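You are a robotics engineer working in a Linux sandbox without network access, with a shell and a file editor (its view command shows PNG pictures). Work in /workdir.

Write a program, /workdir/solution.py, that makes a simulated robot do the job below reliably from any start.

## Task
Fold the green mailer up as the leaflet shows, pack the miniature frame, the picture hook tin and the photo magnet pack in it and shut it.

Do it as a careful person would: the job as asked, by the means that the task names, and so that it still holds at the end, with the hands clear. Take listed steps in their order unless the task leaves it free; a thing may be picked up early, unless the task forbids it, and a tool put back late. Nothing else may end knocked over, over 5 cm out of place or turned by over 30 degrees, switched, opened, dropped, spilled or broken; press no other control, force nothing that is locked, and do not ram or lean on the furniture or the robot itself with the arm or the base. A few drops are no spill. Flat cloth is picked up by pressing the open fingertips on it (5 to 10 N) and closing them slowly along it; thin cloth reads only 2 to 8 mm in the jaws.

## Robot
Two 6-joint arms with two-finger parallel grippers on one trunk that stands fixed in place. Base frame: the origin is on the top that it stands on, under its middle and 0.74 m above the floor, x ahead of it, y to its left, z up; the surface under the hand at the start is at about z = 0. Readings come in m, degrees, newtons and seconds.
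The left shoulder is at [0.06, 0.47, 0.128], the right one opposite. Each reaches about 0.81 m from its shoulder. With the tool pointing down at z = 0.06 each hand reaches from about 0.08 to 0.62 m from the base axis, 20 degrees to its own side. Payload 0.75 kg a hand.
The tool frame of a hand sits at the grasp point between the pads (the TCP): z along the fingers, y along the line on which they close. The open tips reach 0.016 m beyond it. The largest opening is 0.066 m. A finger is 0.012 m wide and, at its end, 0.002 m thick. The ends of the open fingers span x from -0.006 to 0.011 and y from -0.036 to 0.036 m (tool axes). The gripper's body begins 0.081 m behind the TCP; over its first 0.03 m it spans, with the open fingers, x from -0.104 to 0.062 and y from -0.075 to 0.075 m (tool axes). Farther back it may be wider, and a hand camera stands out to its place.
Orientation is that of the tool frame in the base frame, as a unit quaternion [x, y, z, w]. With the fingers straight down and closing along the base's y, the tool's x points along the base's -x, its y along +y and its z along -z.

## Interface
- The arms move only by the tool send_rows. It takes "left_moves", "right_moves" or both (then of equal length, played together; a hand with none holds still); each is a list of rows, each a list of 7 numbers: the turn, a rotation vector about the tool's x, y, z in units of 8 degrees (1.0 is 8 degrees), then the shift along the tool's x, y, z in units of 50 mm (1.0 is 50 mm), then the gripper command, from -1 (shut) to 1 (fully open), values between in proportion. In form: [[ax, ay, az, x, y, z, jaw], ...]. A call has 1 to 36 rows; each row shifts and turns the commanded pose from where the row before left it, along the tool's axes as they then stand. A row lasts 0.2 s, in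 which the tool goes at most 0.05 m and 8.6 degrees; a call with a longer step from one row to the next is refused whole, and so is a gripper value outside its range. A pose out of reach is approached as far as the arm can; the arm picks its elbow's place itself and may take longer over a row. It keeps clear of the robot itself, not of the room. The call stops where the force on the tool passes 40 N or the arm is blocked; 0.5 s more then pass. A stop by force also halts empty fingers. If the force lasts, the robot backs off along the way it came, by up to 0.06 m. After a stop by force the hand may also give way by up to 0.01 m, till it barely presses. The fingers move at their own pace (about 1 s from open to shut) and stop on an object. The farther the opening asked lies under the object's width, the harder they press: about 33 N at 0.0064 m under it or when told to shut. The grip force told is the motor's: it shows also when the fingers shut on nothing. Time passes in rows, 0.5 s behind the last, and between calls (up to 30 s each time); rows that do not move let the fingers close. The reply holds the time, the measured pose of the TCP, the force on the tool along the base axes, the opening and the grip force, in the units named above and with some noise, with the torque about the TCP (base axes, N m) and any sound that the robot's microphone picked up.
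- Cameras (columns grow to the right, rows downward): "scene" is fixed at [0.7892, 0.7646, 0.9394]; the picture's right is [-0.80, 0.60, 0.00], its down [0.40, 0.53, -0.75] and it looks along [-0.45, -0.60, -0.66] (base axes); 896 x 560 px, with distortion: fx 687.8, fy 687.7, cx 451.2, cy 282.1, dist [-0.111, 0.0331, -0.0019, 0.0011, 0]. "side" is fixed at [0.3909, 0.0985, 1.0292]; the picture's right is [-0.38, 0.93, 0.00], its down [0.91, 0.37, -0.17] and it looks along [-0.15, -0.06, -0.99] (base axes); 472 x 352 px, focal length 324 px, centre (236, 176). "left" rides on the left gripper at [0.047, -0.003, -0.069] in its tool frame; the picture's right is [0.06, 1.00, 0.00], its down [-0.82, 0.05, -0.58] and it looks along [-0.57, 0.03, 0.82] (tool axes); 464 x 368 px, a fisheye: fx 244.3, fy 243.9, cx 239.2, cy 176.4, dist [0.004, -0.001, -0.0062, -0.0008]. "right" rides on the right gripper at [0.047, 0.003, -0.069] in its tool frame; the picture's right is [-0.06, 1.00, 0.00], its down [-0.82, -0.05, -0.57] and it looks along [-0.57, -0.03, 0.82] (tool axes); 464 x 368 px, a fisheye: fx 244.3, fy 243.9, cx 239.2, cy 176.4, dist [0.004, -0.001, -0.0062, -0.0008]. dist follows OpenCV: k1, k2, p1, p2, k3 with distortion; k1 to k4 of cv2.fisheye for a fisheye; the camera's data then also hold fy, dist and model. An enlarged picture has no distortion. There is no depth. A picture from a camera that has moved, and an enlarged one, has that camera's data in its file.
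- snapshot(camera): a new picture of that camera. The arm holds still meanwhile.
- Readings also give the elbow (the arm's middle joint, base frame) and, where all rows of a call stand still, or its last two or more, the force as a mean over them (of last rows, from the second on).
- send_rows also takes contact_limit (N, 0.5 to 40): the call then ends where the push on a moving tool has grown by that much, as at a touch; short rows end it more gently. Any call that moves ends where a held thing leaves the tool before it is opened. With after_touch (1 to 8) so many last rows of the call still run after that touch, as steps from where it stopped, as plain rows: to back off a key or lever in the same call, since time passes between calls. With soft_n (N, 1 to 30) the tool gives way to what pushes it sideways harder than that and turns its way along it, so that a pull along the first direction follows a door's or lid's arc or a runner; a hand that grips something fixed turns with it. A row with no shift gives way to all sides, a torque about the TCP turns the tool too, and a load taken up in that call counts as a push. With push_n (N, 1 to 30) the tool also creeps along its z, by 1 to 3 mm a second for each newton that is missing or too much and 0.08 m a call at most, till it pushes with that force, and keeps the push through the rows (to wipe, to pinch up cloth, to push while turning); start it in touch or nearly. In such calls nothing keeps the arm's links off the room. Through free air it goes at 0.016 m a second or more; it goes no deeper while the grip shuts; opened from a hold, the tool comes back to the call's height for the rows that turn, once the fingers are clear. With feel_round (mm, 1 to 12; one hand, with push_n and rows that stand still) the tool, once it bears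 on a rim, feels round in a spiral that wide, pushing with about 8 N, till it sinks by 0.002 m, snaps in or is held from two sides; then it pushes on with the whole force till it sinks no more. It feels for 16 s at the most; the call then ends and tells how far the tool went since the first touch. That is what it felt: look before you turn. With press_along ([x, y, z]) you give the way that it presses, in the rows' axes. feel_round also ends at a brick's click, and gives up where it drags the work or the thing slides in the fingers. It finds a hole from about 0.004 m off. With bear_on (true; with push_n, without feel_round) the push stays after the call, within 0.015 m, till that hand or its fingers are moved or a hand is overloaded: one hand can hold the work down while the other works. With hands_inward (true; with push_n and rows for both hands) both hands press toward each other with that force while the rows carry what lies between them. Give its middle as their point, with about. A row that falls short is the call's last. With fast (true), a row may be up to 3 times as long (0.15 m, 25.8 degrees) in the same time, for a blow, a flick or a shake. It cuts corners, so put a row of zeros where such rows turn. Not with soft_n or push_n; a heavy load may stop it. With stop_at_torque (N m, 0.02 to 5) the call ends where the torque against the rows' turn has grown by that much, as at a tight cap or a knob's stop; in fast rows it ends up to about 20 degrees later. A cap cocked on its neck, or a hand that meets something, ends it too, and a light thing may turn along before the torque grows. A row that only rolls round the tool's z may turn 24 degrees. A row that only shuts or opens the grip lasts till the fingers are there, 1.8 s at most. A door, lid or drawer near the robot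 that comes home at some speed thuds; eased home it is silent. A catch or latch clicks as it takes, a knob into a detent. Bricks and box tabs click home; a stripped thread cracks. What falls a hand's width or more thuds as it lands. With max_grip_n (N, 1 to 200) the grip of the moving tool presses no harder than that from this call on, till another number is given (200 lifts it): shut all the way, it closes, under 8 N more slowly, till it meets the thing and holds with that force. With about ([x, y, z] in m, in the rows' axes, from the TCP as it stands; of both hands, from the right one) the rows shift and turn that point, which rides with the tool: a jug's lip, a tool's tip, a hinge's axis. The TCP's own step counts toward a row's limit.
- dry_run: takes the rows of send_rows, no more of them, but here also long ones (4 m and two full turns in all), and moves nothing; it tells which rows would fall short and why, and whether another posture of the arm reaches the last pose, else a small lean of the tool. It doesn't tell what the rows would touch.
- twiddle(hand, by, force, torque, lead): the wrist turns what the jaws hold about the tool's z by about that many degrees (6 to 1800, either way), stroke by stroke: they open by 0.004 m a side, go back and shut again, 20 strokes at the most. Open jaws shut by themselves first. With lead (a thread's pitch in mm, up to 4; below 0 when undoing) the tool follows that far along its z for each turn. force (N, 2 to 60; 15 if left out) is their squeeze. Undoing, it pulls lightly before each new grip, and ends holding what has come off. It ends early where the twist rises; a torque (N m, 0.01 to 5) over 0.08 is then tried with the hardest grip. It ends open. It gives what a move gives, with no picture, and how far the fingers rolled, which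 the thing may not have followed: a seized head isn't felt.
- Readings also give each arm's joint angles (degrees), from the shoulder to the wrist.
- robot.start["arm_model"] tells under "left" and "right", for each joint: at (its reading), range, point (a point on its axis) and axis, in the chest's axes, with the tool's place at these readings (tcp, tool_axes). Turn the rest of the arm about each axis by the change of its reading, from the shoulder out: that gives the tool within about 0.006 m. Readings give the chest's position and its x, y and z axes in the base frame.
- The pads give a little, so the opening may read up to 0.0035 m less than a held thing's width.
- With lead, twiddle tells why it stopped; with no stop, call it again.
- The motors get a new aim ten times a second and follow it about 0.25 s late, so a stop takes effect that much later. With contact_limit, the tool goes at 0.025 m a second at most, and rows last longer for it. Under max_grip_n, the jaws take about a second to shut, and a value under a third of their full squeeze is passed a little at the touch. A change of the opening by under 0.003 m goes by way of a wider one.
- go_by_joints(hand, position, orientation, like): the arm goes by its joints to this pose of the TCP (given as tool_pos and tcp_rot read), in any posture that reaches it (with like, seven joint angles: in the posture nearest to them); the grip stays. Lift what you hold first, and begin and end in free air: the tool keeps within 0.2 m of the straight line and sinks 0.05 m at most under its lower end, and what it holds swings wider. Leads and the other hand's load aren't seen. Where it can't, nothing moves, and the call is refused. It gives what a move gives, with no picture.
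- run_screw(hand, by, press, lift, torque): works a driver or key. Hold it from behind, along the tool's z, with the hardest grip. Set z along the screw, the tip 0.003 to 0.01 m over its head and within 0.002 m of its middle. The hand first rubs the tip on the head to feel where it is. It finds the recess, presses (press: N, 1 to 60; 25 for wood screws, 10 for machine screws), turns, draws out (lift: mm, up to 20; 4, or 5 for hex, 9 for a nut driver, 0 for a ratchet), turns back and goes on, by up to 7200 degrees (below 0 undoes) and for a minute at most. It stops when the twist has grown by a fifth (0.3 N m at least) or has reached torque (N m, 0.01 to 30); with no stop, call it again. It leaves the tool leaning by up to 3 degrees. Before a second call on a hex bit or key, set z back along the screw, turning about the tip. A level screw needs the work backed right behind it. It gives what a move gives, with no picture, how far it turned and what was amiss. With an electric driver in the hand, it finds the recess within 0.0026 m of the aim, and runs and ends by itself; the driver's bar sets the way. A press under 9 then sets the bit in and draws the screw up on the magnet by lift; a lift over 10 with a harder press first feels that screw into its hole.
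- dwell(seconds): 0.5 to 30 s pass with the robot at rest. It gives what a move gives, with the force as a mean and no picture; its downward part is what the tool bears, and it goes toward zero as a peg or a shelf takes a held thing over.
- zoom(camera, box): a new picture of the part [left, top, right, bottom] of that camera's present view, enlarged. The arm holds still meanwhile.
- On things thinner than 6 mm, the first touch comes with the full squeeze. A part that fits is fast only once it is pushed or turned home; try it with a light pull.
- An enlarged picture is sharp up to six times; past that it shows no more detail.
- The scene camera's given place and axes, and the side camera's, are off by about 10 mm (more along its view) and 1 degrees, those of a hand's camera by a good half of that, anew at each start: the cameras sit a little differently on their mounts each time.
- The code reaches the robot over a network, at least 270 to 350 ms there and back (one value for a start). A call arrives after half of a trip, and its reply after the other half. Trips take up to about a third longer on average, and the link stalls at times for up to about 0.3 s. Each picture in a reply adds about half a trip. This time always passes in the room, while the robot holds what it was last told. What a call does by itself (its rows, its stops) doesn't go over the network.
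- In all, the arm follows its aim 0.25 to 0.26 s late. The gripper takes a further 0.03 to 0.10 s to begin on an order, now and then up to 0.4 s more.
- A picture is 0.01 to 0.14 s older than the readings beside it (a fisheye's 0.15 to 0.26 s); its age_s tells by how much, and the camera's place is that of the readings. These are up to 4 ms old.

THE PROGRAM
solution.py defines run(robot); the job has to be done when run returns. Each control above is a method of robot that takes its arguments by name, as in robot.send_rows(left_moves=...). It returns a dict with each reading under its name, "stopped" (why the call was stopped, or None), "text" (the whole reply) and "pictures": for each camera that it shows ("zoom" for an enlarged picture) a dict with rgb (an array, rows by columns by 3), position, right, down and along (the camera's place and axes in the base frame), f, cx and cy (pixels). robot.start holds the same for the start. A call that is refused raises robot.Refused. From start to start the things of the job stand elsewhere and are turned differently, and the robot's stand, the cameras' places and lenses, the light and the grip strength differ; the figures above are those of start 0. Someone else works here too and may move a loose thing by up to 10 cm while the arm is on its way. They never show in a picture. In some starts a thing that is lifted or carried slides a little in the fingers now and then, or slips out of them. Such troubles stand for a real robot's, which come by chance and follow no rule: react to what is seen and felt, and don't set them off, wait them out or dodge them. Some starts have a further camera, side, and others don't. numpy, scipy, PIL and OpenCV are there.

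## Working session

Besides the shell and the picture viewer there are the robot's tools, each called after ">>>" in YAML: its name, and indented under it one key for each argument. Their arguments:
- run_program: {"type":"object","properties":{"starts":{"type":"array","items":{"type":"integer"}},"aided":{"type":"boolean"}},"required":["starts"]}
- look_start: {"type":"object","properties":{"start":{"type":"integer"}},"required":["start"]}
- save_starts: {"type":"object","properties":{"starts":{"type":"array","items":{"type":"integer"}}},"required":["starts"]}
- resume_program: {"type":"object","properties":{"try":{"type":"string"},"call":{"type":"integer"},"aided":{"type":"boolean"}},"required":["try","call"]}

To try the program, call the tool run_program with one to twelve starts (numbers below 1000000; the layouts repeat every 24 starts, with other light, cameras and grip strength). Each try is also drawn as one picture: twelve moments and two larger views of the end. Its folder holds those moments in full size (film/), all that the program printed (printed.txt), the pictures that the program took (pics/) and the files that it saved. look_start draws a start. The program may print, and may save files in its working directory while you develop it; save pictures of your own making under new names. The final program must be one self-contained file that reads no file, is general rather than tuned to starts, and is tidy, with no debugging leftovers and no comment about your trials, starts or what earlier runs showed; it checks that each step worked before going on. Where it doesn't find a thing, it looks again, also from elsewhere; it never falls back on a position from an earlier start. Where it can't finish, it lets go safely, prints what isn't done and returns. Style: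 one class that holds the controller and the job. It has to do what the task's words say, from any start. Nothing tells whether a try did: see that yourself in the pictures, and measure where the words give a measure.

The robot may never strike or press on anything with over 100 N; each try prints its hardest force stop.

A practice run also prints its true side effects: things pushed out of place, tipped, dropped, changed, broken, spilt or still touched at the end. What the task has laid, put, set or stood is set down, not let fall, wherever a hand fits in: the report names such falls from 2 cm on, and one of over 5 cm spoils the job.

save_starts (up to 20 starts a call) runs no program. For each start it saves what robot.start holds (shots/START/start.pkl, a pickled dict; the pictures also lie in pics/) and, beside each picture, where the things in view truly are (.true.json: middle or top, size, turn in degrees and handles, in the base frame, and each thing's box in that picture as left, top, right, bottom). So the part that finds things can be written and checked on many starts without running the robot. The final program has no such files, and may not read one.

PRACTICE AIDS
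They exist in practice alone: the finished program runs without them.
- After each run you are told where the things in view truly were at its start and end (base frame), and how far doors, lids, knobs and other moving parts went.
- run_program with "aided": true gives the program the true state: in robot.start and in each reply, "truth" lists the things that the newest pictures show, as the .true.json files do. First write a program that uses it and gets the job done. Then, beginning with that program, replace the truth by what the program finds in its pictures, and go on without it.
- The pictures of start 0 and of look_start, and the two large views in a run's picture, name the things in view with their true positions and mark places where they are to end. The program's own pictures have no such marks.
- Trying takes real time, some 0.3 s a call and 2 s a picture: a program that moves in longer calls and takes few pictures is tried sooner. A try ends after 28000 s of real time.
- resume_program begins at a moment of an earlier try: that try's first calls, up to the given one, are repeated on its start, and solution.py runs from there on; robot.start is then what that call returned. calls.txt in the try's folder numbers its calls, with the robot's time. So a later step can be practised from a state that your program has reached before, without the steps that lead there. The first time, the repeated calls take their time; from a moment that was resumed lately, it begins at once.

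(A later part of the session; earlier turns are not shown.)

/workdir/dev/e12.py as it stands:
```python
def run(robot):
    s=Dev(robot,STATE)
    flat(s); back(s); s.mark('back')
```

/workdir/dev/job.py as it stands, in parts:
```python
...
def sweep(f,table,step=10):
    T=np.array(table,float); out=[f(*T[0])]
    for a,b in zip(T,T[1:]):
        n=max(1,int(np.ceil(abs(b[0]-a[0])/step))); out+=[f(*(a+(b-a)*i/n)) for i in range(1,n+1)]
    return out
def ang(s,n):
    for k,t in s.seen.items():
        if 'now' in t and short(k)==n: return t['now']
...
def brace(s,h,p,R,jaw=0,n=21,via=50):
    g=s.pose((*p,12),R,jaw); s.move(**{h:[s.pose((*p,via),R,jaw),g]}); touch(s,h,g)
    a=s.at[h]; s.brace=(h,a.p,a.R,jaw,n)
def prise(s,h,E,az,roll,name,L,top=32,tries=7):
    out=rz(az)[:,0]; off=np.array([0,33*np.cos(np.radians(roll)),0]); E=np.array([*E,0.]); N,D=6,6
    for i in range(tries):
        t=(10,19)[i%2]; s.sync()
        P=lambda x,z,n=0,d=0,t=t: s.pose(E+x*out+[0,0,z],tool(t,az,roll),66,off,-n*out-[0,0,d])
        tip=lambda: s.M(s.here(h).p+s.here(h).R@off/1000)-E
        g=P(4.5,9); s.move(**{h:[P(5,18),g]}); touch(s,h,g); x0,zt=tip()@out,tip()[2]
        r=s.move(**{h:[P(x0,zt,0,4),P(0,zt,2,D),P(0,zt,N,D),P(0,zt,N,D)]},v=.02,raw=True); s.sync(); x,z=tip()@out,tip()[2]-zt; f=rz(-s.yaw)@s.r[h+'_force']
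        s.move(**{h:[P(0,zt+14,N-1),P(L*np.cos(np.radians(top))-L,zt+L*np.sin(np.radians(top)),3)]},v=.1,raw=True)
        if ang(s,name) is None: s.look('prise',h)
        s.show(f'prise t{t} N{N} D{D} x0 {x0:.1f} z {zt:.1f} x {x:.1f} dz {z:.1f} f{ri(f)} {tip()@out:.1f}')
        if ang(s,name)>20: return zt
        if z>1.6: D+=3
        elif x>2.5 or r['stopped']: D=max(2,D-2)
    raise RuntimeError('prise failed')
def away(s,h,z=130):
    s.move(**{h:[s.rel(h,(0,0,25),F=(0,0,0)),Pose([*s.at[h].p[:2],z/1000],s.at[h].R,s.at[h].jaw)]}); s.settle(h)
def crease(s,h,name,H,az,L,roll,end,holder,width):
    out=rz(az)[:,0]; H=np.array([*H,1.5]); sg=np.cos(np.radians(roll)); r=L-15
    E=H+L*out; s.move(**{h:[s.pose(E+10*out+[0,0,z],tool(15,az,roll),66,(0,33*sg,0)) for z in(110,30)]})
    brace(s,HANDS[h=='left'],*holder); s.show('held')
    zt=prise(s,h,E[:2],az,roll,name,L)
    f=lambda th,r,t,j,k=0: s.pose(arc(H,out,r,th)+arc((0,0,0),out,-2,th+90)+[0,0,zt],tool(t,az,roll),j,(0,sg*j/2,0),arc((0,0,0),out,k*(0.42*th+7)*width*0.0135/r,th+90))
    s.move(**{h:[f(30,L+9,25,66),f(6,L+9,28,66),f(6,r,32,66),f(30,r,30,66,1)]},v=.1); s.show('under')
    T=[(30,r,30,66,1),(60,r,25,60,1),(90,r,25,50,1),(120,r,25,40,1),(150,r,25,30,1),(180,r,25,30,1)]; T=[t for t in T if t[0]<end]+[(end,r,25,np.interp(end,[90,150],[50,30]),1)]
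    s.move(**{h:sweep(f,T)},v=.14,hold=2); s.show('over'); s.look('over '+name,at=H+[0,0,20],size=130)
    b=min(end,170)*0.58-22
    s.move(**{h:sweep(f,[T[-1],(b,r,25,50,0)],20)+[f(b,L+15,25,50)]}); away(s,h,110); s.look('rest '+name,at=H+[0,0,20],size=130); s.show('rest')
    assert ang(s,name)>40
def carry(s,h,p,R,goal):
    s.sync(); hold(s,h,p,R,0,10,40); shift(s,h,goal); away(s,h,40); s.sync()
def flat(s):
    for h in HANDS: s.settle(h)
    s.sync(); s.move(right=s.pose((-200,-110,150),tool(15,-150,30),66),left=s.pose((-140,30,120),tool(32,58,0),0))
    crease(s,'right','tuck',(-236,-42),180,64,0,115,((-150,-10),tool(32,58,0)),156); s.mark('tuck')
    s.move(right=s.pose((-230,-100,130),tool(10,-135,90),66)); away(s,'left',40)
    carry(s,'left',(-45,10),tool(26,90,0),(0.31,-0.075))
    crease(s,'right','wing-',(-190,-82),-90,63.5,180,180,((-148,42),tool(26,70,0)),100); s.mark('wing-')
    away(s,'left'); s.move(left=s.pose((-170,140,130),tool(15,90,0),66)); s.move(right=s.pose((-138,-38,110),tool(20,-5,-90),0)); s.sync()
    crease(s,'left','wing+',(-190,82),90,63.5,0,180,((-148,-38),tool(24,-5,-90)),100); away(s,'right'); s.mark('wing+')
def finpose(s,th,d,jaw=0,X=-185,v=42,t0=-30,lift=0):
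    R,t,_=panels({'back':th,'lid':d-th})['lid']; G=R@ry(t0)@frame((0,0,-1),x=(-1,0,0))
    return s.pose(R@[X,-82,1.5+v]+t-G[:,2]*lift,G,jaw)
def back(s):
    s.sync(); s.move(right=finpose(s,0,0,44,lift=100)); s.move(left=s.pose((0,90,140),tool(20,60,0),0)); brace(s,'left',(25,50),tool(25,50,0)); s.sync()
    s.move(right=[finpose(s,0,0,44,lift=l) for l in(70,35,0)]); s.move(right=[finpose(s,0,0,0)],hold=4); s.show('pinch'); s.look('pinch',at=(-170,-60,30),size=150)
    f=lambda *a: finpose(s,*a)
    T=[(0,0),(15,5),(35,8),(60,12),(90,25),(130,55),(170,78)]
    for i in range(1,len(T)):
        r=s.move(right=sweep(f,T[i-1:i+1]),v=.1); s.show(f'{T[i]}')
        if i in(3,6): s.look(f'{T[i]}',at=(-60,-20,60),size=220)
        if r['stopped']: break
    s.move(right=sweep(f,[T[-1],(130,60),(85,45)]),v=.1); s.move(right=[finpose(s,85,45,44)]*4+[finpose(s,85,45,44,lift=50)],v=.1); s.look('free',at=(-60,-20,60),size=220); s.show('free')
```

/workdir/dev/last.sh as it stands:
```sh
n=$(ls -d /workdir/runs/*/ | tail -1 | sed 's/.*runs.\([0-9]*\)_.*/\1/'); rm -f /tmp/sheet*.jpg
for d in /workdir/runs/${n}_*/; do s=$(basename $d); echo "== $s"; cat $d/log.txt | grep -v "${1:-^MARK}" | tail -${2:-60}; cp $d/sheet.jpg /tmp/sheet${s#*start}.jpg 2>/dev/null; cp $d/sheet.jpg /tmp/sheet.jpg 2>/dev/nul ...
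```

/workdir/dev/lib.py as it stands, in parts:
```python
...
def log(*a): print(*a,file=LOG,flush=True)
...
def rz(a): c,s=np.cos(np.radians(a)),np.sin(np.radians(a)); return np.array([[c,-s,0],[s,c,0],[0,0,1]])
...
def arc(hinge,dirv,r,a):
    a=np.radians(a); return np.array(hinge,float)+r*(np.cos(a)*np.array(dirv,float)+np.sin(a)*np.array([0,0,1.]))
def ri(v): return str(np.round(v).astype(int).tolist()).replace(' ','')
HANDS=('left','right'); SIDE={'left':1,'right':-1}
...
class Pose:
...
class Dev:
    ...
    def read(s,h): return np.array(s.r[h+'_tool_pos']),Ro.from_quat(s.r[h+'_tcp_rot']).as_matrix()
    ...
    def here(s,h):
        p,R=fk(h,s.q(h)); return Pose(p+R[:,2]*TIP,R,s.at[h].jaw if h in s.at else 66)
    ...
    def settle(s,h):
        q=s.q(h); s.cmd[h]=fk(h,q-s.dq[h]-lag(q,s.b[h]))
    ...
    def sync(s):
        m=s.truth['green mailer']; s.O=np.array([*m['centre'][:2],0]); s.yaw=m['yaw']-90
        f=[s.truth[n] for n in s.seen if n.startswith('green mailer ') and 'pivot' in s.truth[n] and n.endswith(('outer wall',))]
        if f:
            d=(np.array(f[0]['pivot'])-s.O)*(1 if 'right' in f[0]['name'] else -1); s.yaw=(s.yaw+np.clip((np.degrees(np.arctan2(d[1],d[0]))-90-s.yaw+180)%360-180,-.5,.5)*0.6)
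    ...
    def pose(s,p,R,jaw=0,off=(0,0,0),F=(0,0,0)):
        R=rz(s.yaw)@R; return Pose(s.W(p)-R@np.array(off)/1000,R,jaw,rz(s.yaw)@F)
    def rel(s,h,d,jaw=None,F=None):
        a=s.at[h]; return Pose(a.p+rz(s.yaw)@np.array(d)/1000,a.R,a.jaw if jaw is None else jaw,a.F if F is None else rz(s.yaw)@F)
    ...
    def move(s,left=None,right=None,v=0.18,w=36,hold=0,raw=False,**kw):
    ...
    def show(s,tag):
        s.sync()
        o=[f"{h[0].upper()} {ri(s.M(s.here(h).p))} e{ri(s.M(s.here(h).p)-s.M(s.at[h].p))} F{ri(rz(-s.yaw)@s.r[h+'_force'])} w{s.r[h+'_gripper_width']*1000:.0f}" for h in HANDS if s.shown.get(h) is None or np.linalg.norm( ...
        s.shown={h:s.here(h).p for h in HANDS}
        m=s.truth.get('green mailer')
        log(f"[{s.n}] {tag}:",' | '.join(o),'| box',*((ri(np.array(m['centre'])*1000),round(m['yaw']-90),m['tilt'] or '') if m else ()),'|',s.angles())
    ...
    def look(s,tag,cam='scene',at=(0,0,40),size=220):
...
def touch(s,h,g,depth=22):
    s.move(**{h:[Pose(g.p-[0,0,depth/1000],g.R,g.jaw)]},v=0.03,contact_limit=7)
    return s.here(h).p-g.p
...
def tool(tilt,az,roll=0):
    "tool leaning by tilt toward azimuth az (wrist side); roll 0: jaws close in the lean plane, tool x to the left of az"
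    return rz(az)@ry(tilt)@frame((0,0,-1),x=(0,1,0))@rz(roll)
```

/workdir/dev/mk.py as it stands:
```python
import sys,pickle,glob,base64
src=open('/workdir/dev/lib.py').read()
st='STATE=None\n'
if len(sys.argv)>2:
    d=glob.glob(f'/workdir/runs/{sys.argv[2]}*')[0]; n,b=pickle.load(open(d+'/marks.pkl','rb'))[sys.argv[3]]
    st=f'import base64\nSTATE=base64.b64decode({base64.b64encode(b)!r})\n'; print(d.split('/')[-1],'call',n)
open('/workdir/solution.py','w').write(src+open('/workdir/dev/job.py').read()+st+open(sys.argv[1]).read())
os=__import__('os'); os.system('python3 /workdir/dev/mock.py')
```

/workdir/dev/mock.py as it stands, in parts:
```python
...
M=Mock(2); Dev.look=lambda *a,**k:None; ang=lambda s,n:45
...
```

>>> resume_program:
  try: "035_start2"
  call: 16
  aided: true

```text
start 2: the program crashed; ended at 177 s after 85 calls; force stops 0; side effects: gift mailer lid is still touched; picture: runs/043_start2/film.png
truly, at the start (base frame, m): green mailer middle [0.241, -0.077, 0.002], turned 94.0 degrees; miniature frame middle [0.311, 0.467, 0.013], turned -179.0 degrees; green mailer inside top [0.237, -0.077, 0.003], turned 94.0 degrees; picture hook tin middle [0.312, 0.382, 0.013], turned -179.0 degrees; photo magnet pack middle [0.313, 0.297, 0.013], turned -179.0 degrees; green mailer left inner wall middle [0.257, -0.282, 0.002], turned to 0.0 degrees (shut 90.0, open 0.0); gift tray middle [0.312, 0.382, 0.006], turned -179.0 degrees; green mailer left wall top middle [0.254, -0.244, 0.002], turned to 0.0 degrees (shut 90.0, open 0.0); green mailer left front ear middle [0.34, -0.185, 0.002], turned to -0.0 degrees (shut 90.0, open 0.0); green mailer left outer wall middle [0.251, -0.206, 0.002], turned to -0.0 degrees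 (shut 90.0, open 0.0); green mailer left back ear middle [0.159, -0.199, 0.002], turned to 0.0 degrees (shut 90.0, open 0.0)
truly, at the end (base frame, m): green mailer middle [0.305, -0.069, 0.002], turned 100.0 degrees; miniature frame middle [0.311, 0.467, 0.013], turned -179.0 degrees; green mailer inside top [0.301, -0.07, 0.003], turned 100.0 degrees; picture hook tin middle [0.312, 0.382, 0.013], turned -179.0 degrees; photo magnet pack middle [0.313, 0.297, 0.013], turned -179.0 degrees; green mailer lid middle [0.126, -0.101, 0.001], turned to 0.1 degrees (shut 90.0, open 0.0); green mailer back wall middle [0.215, -0.085, 0.002], turned to -0.1 degrees (shut 90.0, open 0.0); green mailer left lid wing middle [0.14, -0.18, 0.028], turned to 94.2 degrees (shut 90.0, open 0.0); green mailer left back ear middle [0.236, -0.198, 0.002], turned to 0.4 degrees (shut 90.0, open 0.0); green mailer tuck flap middle [0.057, -0.114, 0.03], turned to 62.0 degrees (shut 90.0, open 0.0); green mailer right lid wing middle [0.107, 0.005, 0.005], turned to 7.6 degrees (shut 90.0, open 0.0); green mailer right back ear middle [0.196, 0.028, 0.002], turned to 0.3 degrees (shut 90.0, open 0.0); green mailer left outer wall middle [0.328, -0.196, 0.002], turned to 0.0 degrees (shut 90.0, open 0.0); green mailer left wall top middle [0.335, -0.234, 0.002], turned to -0.0 degrees (shut 90.0, open 0.0); green mailer right outer wall middle [0.282, 0.058, 0.002], turned to -0.0 degrees (shut 90.0, open 0.0); green mailer left inner wall middle [0.342, -0.272, 0.002], turned to -0.0 degrees (shut 90.0, open 0.0)
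truly, parts that move: green mailer left inner wall turns from 90 (shut) to 0 (open) degrees: 0 at the start, 0 to 0 on the way, -0 at the end; green mailer left wall top turns from 90 (shut) to 0 (open) degrees: 0 at the start, 0 to 0 on the way, -0 at the end; green mailer left front ear turns from 90 (shut) to 0 (open) degrees: -0 at the start, -0 to -0 on the way, 0 at the end; green mailer left outer wall turns from 90 (shut) to 0 (open) degrees: -0 at the start, -0 to 0.2 on the way, 0 at the end; green mailer left back ear turns from 90 (shut) to 0 (open) degrees: 0 at the start, 0 to 0.4 on the way, 0.4 at the end; green mailer back wall turns from 90 (shut) to 0 (open) degrees: -0 at the start, -0.1 to -0 on the way, -0.1 at the end; green mailer left lid wing turns from 90 (shut) to 0 (open) degrees: 0 at the start, 0 to 172 on the way, 94.2 at the end; green mailer front wall turns from 90 (shut) to 0 (open) degrees: 0.1 at the start, 0.1 to 0.1 on the way, 0.1 at the end
Traceback (most recent call last):
  File "solution.py", line 286, in run
    flat(s); back(s); s.mark('back')
    ~~~~^^^
  File "solution.py", line 268, in flat
    crease(s,'left','wing+',(-190,82),90,63.5,0,180,((-148,-38),tool(24,-5,-90)),100); away(s,'right'); s.mark('wing+')
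    ~~~~~~^^^^^^^^^^^^^^^^^^^^^^^^^^^^^^^^^^^^^^^^^^^^^^^^^^^^^^^^^^^^^^^^^^^^^^^^^^^
  File "solution.py", line 257, in crease
    assert ang(s,name)>40
           ^^^^^^^^^^^^^^
AssertionError
```

```bash
cd /workdir; bash dev/last.sh
```

```text
== 043_start2
[20] held: L [-148,-9,8] e[0,0,0] F[1,-3,0] w0 | R [-272,-41,35] e[0,0,0] F[0,1,1] w66 | box [319,-140,2] -5  | 
[24] prise t10 N6 D6 x0 6.9 z -0.9 x 0.6 dz 0.3 f[-12,1,3] -26.3: L [-149,-9,9] e[6,9,0] F[0,-1,20] w0 | R [-245,-45,36] e[16,-4,-3] F[0,1,-6] w66 | box [326,-127,2] -3  | 
[28] prise t19 N6 D6 x0 4.6 z -0.7 x 1.0 dz 1.1 f[-12,-1,0] -22.6: L [-149,-9,8] e[10,11,0] F[-1,5,23] w0 | R [-249,-43,42] e[12,-3,-2] F[-1,0,-6] w66 | box [330,-121,2] -2  | 
[32] prise t10 N6 D6 x0 6.8 z -0.7 x 0.8 dz 0.2 f[-13,-2,1] -23.3: L [-149,-10,9] e[14,11,0] F[0,6,23] w0 | R [-248,-44,35] e[13,-3,-4] F[0,0,-6] w66 | box [334,-116,2] 0  | 
[36] prise t19 N6 D6 x0 6.5 z -0.6 x 1.4 dz 0.7 f[-13,4,-1] -24.4: L [-149,-10,9] e[18,11,0] F[6,-6,25] w0 | R [-248,-45,43] e[14,-4,-1] F[0,0,-5] w66 | box [337,-110,2] 2  | 
[40] prise t10 N6 D6 x0 5.7 z -0.5 x 1.1 dz 0.2 f[-15,-2,2] -25.3: L [-149,-10,9] e[23,12,0] F[2,3,23] w0 | R [-246,-48,36] e[15,-7,-3] F[1,0,-5] w66 | box [341,-102,2] 4  | 
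[44] prise t19 N6 D6 x0 4.1 z -0.5 x 0.8 dz 0.6 f[-12,-5,1] -22.8: R [-248,-43,42] e[13,-3,-2] F[0,0,-5] w66 | box [342,-100,2] 5  | 
[48] prise t10 N6 D6 x0 5.9 z -0.3 x 1.2 dz 0.2 f[-14,-5,1] -7.0: R [-263,-46,35] e[-3,-4,-4] F[-9,-1,-6] w66 | box [344,-96,2] 6  | tuck=28
[49] under: R [-257,-43,40] e[-7,-1,0] F[-4,-1,-8] w66 | box [344,-96,2] 6  | tuck=32
[50] over: R [-196,-44,56] e[2,-2,1] F[-2,2,6] w42 | box [344,-96,2] 6  | tuck=118
[54] rest: R [-273,-45,109] e[-2,-3,-1] F[1,1,-5] w50 | box [344,-96,2] 6  | tuck=62
[61] slide: L [-45,20,8] e[0,0,0] F[5,-10,6] w0 | R [-210,-112,131] e[0,0,0] F[0,-1,-1] w66 | box [319,-82,2] 7  | 
[62] slide: L [-48,22,8] e[0,0,0] F[6,-6,10] w0 | box [302,-78,1] 8  | 
[63] slide:  | box [301,-78,2] 8  | 
[67] held: L [-151,45,7] e[0,0,0] F[0,-2,1] w0 | R [-193,-117,38] e[0,0,0] F[0,2,1] w66 | box [302,-80,2] 9  | tuck=62
[71] prise t10 N6 D6 x0 2.8 z 0.4 x -0.2 dz 1.2 f[-2,-4,0] -14.7: L [-151,45,7] e[2,8,0] F[0,1,20] w0 | R [-194,-98,38] e[-4,5,-1] F[1,0,-6] w66 | box [303,-71,2] 9  | wing-=1 tuck=62
[75] prise t19 N6 D6 x0 3.7 z 1.0 x 0.2 dz 0.1 f[0,-14,15] -8.0: R [-192,-106,42] e[-2,-2,-4] F[2,-11,-2] w66 | box [303,-71,2] 9  | wing-=30 tuck=62
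[76] under: R [-189,-94,41] e[1,3,-1] F[1,1,-7] w66 | box [303,-70,2] 9  | wing-=39 tuck=62
[77] over: R [-190,-19,16] e[0,1,5] F[-1,-11,28] w30 | box [303,-70,2] 9  | wing-=172 tuck=62
[81] rest: R [-192,-80,106] e[-2,-1,-4] F[-1,-1,1] w50 | box [303,-70,2] 9  | wing-=94 tuck=62
[87] held: L [-189,126,38] e[0,0,0] F[0,-1,0] w66 | R [-146,-33,3] e[0,0,0] F[0,2,1] w0 | box [303,-70,2] 9  | wing-=94 tuck=62
[91] prise t10 N6 D6 x0 4.0 z 2.9 x -3.8 dz 5.6 f[0,7,2] -11.4: L [-191,102,41] e[-1,-2,-2] F[-1,-2,-6] w66 | box [304,-70,2] 9  | wing-=94 tuck=62
[95] prise t19 N6 D9 x0 6.6 z 3.0 x 3.1 dz 0.2 f[0,12,5] -5.2: L [-192,110,42] e[-2,4,-5] F[0,9,-3] w66 | box [305,-69,2] 10  | wing-=94 wing+=28 tuck=62
[96] under: L [-191,97,48] e[-1,-1,4] F[-1,-1,-6] w66 | box [305,-69,2] 10  | wing-=94 wing+=8 tuck=62
[97] over: L [-190,22,13] e[0,2,0] F[0,6,4] w30 | box [305,-69,2] 10  | wing-=94 wing+=8 tuck=62
[101] rest: L [-194,81,110] e[-4,1,0] F[-1,-2,3] w50 | box [305,-69,2] 10  | wing-=94 wing+=8 tuck=62
```

View /tmp/sheet.jpg

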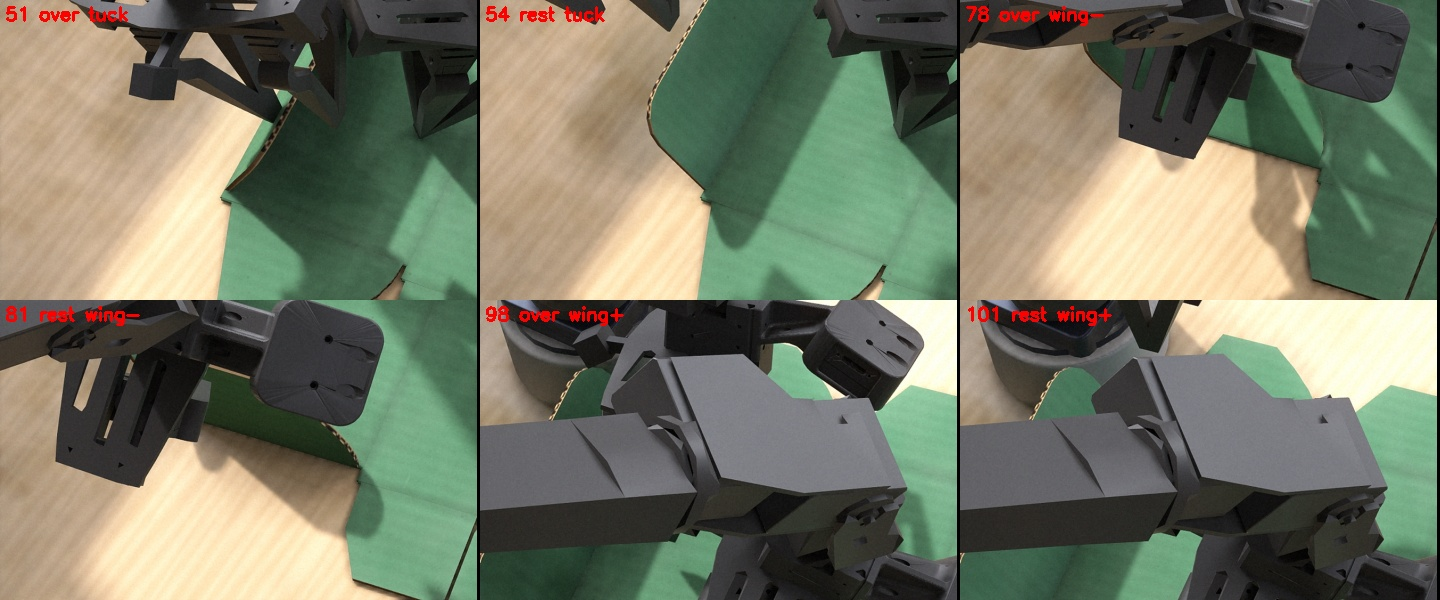

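```bash
cd /workdir
python3 - <<'E'
s=open('/workdir/dev/job.py').read()
a=s.index('def prise'); b=s.index('def carry')
s=s[:a]+'''def away(s,h,z=130):
    s.move(**{h:[s.rel(h,(0,0,25),F=(0,0,0)),Pose([*s.at[h].p[:2],z/1000],s.at[h].R,s.at[h].jaw)]}); s.settle(h)
def prise(s,h,H,az,roll,name,L,tries=5):
    "lift the free edge L from hinge point H to 60 deg; returns table height as read"
    out=rz(az)[:,0]; off=np.array([0,33*np.cos(np.radians(roll)),0]); H=np.array([*H,0.]); D=5
    P=lambda x,z,t,n=0,d=0: s.pose(H+(L+x)*out+[0,0,z],tool(t,az,roll),66,off,-n*out-[0,0,d])
    tip=lambda: s.M(s.here(h).p+s.here(h).R@off/1000)-H-L*out
    def push(t,N):
        nonlocal D
        s.sync(); g=P(4.5,9,t); s.move(**{h:[P(6,18,t),g]}); touch(s,h,g); x0,zt=tip()@out,tip()[2]; a=ang(s,name)
        r=s.move(**{h:[P(x0,zt,t,0,4),P(0,zt,t,2,D),P(0,zt,t,N,D),P(0,zt,t,N,D)]},v=.02,raw=True); s.sync(); x,z=tip()@out,tip()[2]-zt
        log(f'   t{t} D{D} a{a} x0 {x0:.1f} z {zt:.1f} x {x:.1f} dz {z:.1f} f{ri(rz(-s.yaw)@s.r[h+"_force"])}')
        if z>1.6: D+=3
        elif r['stopped']: D=max(2,D-2)
        return zt
    s.move(**{h:[P(10,z,10) for z in(110,30)]})
    for i in range(tries):
        zt=push(8,5); s.move(**{h:P(0,zt+16,8)},v=.1,raw=True)
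        zt=push(20,4.5)
        s.move(**{h:[P(r*np.cos(np.radians(a))-L,zt+r*np.sin(np.radians(a)),t,n) for a,r,t,n in((13,L,20,4),(28,L-2,23,3),(42,L-7,26,2.5),(60,L-14,27,2))]},v=.1,raw=True)
        if ang(s,name) is None: s.look('prise',h)
        s.show('prise')
        if ang(s,name)>40: return zt
        s.move(**{h:P(8,40,10)})
    raise RuntimeError('prise failed')
def crease(s,h,name,H,az,L,roll,end,holder,width):
    out=rz(az)[:,0]; sg=np.cos(np.radians(roll)); r=L-15
    s.move(**{h:s.pose(np.array([*H,110])+(L+10)*out,tool(10,az,roll),66,(0,33*sg,0))})
    brace(s,HANDS[h=='left'],*holder); s.show('held')
    zt=prise(s,h,H,az,roll,name,L); H=np.array([*H,1.5])
    f=lambda th,r,t,j,k=0: s.pose(arc(H,out,r,th)+arc((0,0,0),out,-2,th+90)+[0,0,zt],tool(t,az,roll),j,(0,sg*j/2,0),arc((0,0,0),out,k*(0.42*th+7)*width*0.0135/r,th+90))
    T=[(70,r,25,60,1),(90,r,25,50,1),(120,r,25,40,1),(150,r,25,30,1)]; T=[t for t in T if t[0]<end]+[(end,r,25,np.interp(end,[90,150],[50,30]),1)]
    s.move(**{h:sweep(f,T)},v=.14,hold=2); s.show('over')
    b=min(end,170)*0.58-22
    s.move(**{h:sweep(f,[T[-1],(b,r,25,50,0)],20)+[f(b,L+15,25,50)]}); away(s,h,110); s.look('rest '+name,at=H+[0,0,20],size=130); s.show('rest')
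    assert ang(s,name)>40
'''+s[b:]
s=s.replace("63.5,180,180,","63.5,180,175,").replace("63.5,0,180,","63.5,0,175,")
open('/workdir/dev/job.py','w').write(s)
E
python3 dev/mk.py dev/e12.py 035 placed | grep -v mast
```

```text
mock ok 73 calls 147 s
035_start2 call 16
```

>>> resume_program:
  try: "035_start2"
  call: 16
  aided: true

```text
start 2: the program crashed; ended at 186 s after 95 calls; force stops 1, the hardest at 40 N; side effects: gift mailer is still touched; gift mailer right dust is still touched; gift mailer left dust is still touched; picture: runs/044_start2/film.png
truly, at the start (base frame, m): green mailer middle [0.241, -0.077, 0.002], turned 94.0 degrees; miniature frame middle [0.311, 0.467, 0.013], turned -179.0 degrees; green mailer inside top [0.237, -0.077, 0.003], turned 94.0 degrees; picture hook tin middle [0.312, 0.382, 0.013], turned -179.0 degrees; photo magnet pack middle [0.313, 0.297, 0.013], turned -179.0 degrees; green mailer left inner wall middle [0.257, -0.282, 0.002], turned to 0.0 degrees (shut 90.0, open 0.0); gift tray middle [0.312, 0.382, 0.006], turned -179.0 degrees; green mailer left wall top middle [0.254, -0.244, 0.002], turned to 0.0 degrees (shut 90.0, open 0.0); green mailer left front ear middle [0.34, -0.185, 0.002], turned to -0.0 degrees (shut 90.0, open 0.0); green mailer left outer wall middle [0.251, -0.206, 0.002], turned to -0.0 degrees (shut 90.0, open 0.0); green mailer left back ear middle [0.159, -0.199, 0.002], turned to 0.0 degrees (shut 90.0, open 0.0)
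truly, at the end (base frame, m): green mailer middle [0.332, -0.057, 0.002], turned 92.0 degrees; miniature frame middle [0.311, 0.467, 0.013], turned -179.0 degrees; green mailer inside top [0.328, -0.057, 0.003], turned 92.0 degrees; picture hook tin middle [0.312, 0.382, 0.013], turned -179.0 degrees; photo magnet pack middle [0.313, 0.297, 0.013], turned -179.0 degrees; green mailer left lid wing middle [0.331, -0.137, 0.116], turned to 95.8 degrees (shut 90.0, open 0.0); green mailer right outer wall middle [0.327, 0.072, 0.002], turned to 0.3 degrees (shut 90.0, open 0.0); green mailer front wall middle [0.424, -0.053, 0.002], turned to 0.3 degrees (shut 90.0, open 0.0); green mailer right front ear middle [0.418, 0.062, 0.003], turned to 1.3 degrees (shut 90.0, open 0.0); green mailer back wall middle [0.281, -0.059, 0.037], turned to 98.8 degrees (shut 90.0, open 0.0); green mailer lid middle [0.303, -0.059, 0.124], turned to 8.8 degrees (shut 90.0, open 0.0); green mailer tuck flap middle [0.351, -0.057, 0.183], turned to 60.2 degrees (shut 90.0, open 0.0); green mailer right back ear middle [0.276, 0.056, 0.036], turned to 0.3 degrees (shut 90.0, open 0.0); green mailer right lid wing middle [0.323, 0.033, 0.117], turned to 70.9 degrees (shut 90.0, open 0.0); green mailer right wall top middle [0.325, 0.111, 0.003], turned to -0.0 degrees (shut 90.0, open 0.0); green mailer left back ear middle [0.286, -0.174, 0.035], turned to 0.4 degrees (shut 90.0, open 0.0)
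truly, parts that move: green mailer left inner wall turns from 90 (shut) to 0 (open) degrees: 0 at the start, 0 to 0 on the way, 0 at the end; green mailer left wall top turns from 90 (shut) to 0 (open) degrees: 0 at the start, 0 to 0 on the way, -0 at the end; green mailer left front ear turns from 90 (shut) to 0 (open) degrees: -0 at the start, -0 to -0 on the way, 0 at the end; green mailer left outer wall turns from 90 (shut) to 0 (open) degrees: -0 at the start, -0 to 0.1 on the way, 0 at the end; green mailer left back ear turns from 90 (shut) to 0 (open) degrees: 0 at the start, 0 to 0.4 on the way, 0.4 at the end; green mailer back wall turns from 90 (shut) to 0 (open) degrees: -0 at the start, -0.1 to 99 on the way, 98.8 at the end; green mailer left lid wing turns from 90 (shut) to 0 (open) degrees: 0 at the start, 0 to 172 on the way, 95.8 at the end; green mailer front wall turns from 90 (shut) to 0 (open) degrees: 0.1 at the start, 0 to 0.3 on the way, 0.3 at the end
Traceback (most recent call last):
  File "solution.py", line 293, in run
    flat(s); back(s); s.mark('back')
             ~~~~^^^
  File "solution.py", line 288, in back
    s.move(right=sweep(f,[T[-1],(130,60),(85,45)]),v=.1); s.move(right=[finpose(s,85,45,44)]*4+[finpose(s,85,45,44,lift=50)],v=.1); s.look('free',at=(-60,-20,60),size=220); s.show('free')
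    ~~~~~~^^^^^^^^^^^^^^^^^^^^^^^^^^^^^^^^^^^^^^^^^^^^^^
  File "solution.py", line 107, in move
    aims={h:s.aim(h,Pose(A[h].p+t*(g.p-A[h].p),A[h].R@Ro.from_rotvec(t*turn[h]).as_matrix(),g.jaw,A[h].F+t*(g.F-A[h].F))) for h,g in goal.items()}
            ~~~~~^^^^^^^^^^^^^^^^^^^^^^^^^^^^^^^^^^^^^^^^^^^^^^^^^^^^^^^^^^^^^^^^^^^^^^^^^^^^^^^^^^^^^^^^^^^^^^^^^^^^^^^^
  File "solution.py", line 92, in aim
    if q is None or (q<LO).any() or (q>HI).any(): raise RuntimeError(f'{h} cannot reach {s.M(g.p).round()} {q}')
                                                  ^^^^^^^^^^^^^^^^^^^^^^^^^^^^^^^^^^^^^^^^^^^^^^^^^^^^^^^^^^^^^^
RuntimeError: right cannot reach [ 42. -82.  79.] [ 35.39825935  57.78457982  34.96175736  30.18182466 126.13038952
  42.51118628]
```

```bash
cd /workdir; bash dev/last.sh
```

```text
== 044_start2
[20] held: L [-148,-10,8] e[0,0,0] F[0,0,1] w0 | R [-275,-41,112] e[0,0,0] F[1,-1,-1] w66 | box [319,-139,2] -5  | 
   t8 D5 a0.1 x0 6.2 z -1.0 x 0.9 dz 0.2 f[-11,0,2]
   t20 D5 a1.2 x0 4.1 z -0.6 x 0.7 dz 0.0 f[-9,2,0]
[29] prise: L [-148,-9,9] e[8,11,0] F[-2,4,22] w0 | R [-237,-44,55] e[-1,-1,-2] F[-4,3,-4] w66 | box [328,-124,2] -3  | tuck=57
[30] over: R [-195,-43,56] e[3,-1,1] F[-4,2,6] w42 | box [328,-124,2] -3  | tuck=118
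[33] rest: R [-273,-44,109] e[-2,-2,-1] F[1,2,-5] w50 | box [328,-124,2] -3  | tuck=61
[40] slide: L [-48,20,8] e[0,0,0] F[6,-10,9] w0 | R [-216,-137,130] e[0,0,0] F[1,0,0] w66 | box [314,-88,2] -3  | 
[41] slide: L [-48,22,8] e[0,0,0] F[5,-11,8] w0 | box [310,-75,2] -3  | 
[45] held: L [-150,44,7] e[0,0,0] F[1,-2,0] w0 | R [-195,-118,117] e[0,0,0] F[0,-1,-1] w66 | box [310,-75,2] -3  | tuck=61
   t8 D5 a0.3 x0 2.9 z 0.0 x -0.6 dz 0.0 f[1,-8,8]
   t20 D5 a1.3 x0 3.7 z 0.8 x 2.9 dz -0.3 f[-2,-18,17]
[54] prise: L [-150,46,7] e[1,8,0] F[-1,2,21] w0 | R [-190,-76,60] e[0,1,2] F[0,-7,1] w66 | box [311,-69,2] -3  | tuck=61
   t8 D5 a0.9 x0 2.5 z -0.2 x -1.3 dz 0.4 f[-1,-12,2]
   t20 D5 a1.2 x0 4.8 z 0.6 x -0.8 dz 0.1 f[-1,-8,1]
[63] prise:  | box [310,-69,2] -3  | wing-=63 tuck=61
[64] over: R [-191,-19,16] e[0,1,1] F[-1,-2,7] w30 | box [311,-69,2] -3  | wing-=172 tuck=61
[67] rest: R [-193,-80,108] e[-3,-1,-2] F[0,0,2] w50 | box [311,-69,2] -3  | wing-=92 tuck=61
[73] held: L [-188,122,115] e[0,0,0] F[0,2,-1] w66 | R [-145,-34,3] e[0,0,0] F[1,3,2] w0 | box [310,-68,2] -3  | wing-=92 tuck=61
   t8 D5 a-0.1 x0 3.1 z 5.3 x -6.3 dz 4.6 f[-1,6,1]
   t20 D8 a0.1 x0 6.3 z 2.6 x 4.0 dz 1.2 f[-2,10,1]
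[82] prise: L [-193,76,70] e[-3,-2,10] F[-1,6,1] w66 | R [-145,-36,3] e[3,-3,-1] F[-3,0,29] w0 | box [313,-70,2] -3  | wing-=92 wing+=1 tuck=60
   t8 D8 a1.4 x0 3.6 z 2.7 x 3.0 dz 0.2 f[0,13,3]
   t20 D8 a1.4 x0 6.3 z 3.0 x 5.0 dz -0.3 f[-1,10,5]
[91] prise: L [-193,78,66] e[-3,0,5] F[-1,8,-2] w66 | R [-144,-36,3] e[5,-5,-1] F[-4,-2,30] w0 | box [314,-69,2] -2  | wing-=92 wing+=70 tuck=60
[92] over: L [-192,22,20] e[-2,1,3] F[-2,11,8] w30 | box [314,-69,2] -2  | wing-=92 wing+=172 tuck=60
[95] rest: L [-192,80,111] e[-2,1,1] F[0,1,3] w50 | box [314,-69,2] -2  | wing-=92 wing+=92 tuck=60
[102] pinch: L [26,48,9] e[0,7,0] F[-3,-6,19] w0 | R [-187,-85,43] e[0,0,0] F[2,-1,3] w2 | box [316,-65,2] -1  | wing-=87 lid=-1 tuck=60
[104] (15, 5): R [-181,-83,63] e[-3,-1,-3] F[0,1,-11] w2 | box [316,-65,2] -1  | back=11 wing-=89 lid=-5 tuck=60
[105] (35, 8): R [-171,-82,87] e[-4,0,-5] F[2,3,-12] w2 | box [317,-65,4] -1 1 | back=20 wing-=88 lid=-6 fear+=1 outer+=1 tuck=60
[106] (60, 12): R [-149,-81,110] e[-8,0,-6] F[-1,2,-10] w2 | box [318,-65,4] -1 1 | back=33 wing-=89 lid=-5 fear+=1 outer+=2 tuck=60
[108] (90, 25): L [25,48,9] e[7,12,0] F[1,-8,21] w0 | R [-110,-81,131] e[-9,2,-4] F[-5,-9,-5] w2 | box [325,-61,2] 1  | back=51 wing-=90 lid=-4 fear+=1 tuck=60
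[109] (130, 55): R [-14,-80,132] e[-5,2,5] F[-9,-10,4] w2 | box [325,-61,2] 1  | back=86 wing-=92 lid=3 fear+=1 wing+=92 tuck=60
  STOP stopped in row 5 (right hand): the force on the tool passed its limit at 40 N (the readings are from after the stop); the commanded pose is now the me
[110] (170, 78): L [25,48,9] e[0,0,0] F[4,-2,1] w0 | R [18,-77,112] e[0,0,0] F[4,1,6] w2 | box [332,-57,2] 2  | back=99 wing-=96 lid=9 fear+=1 wing+=71 tuck=60
```

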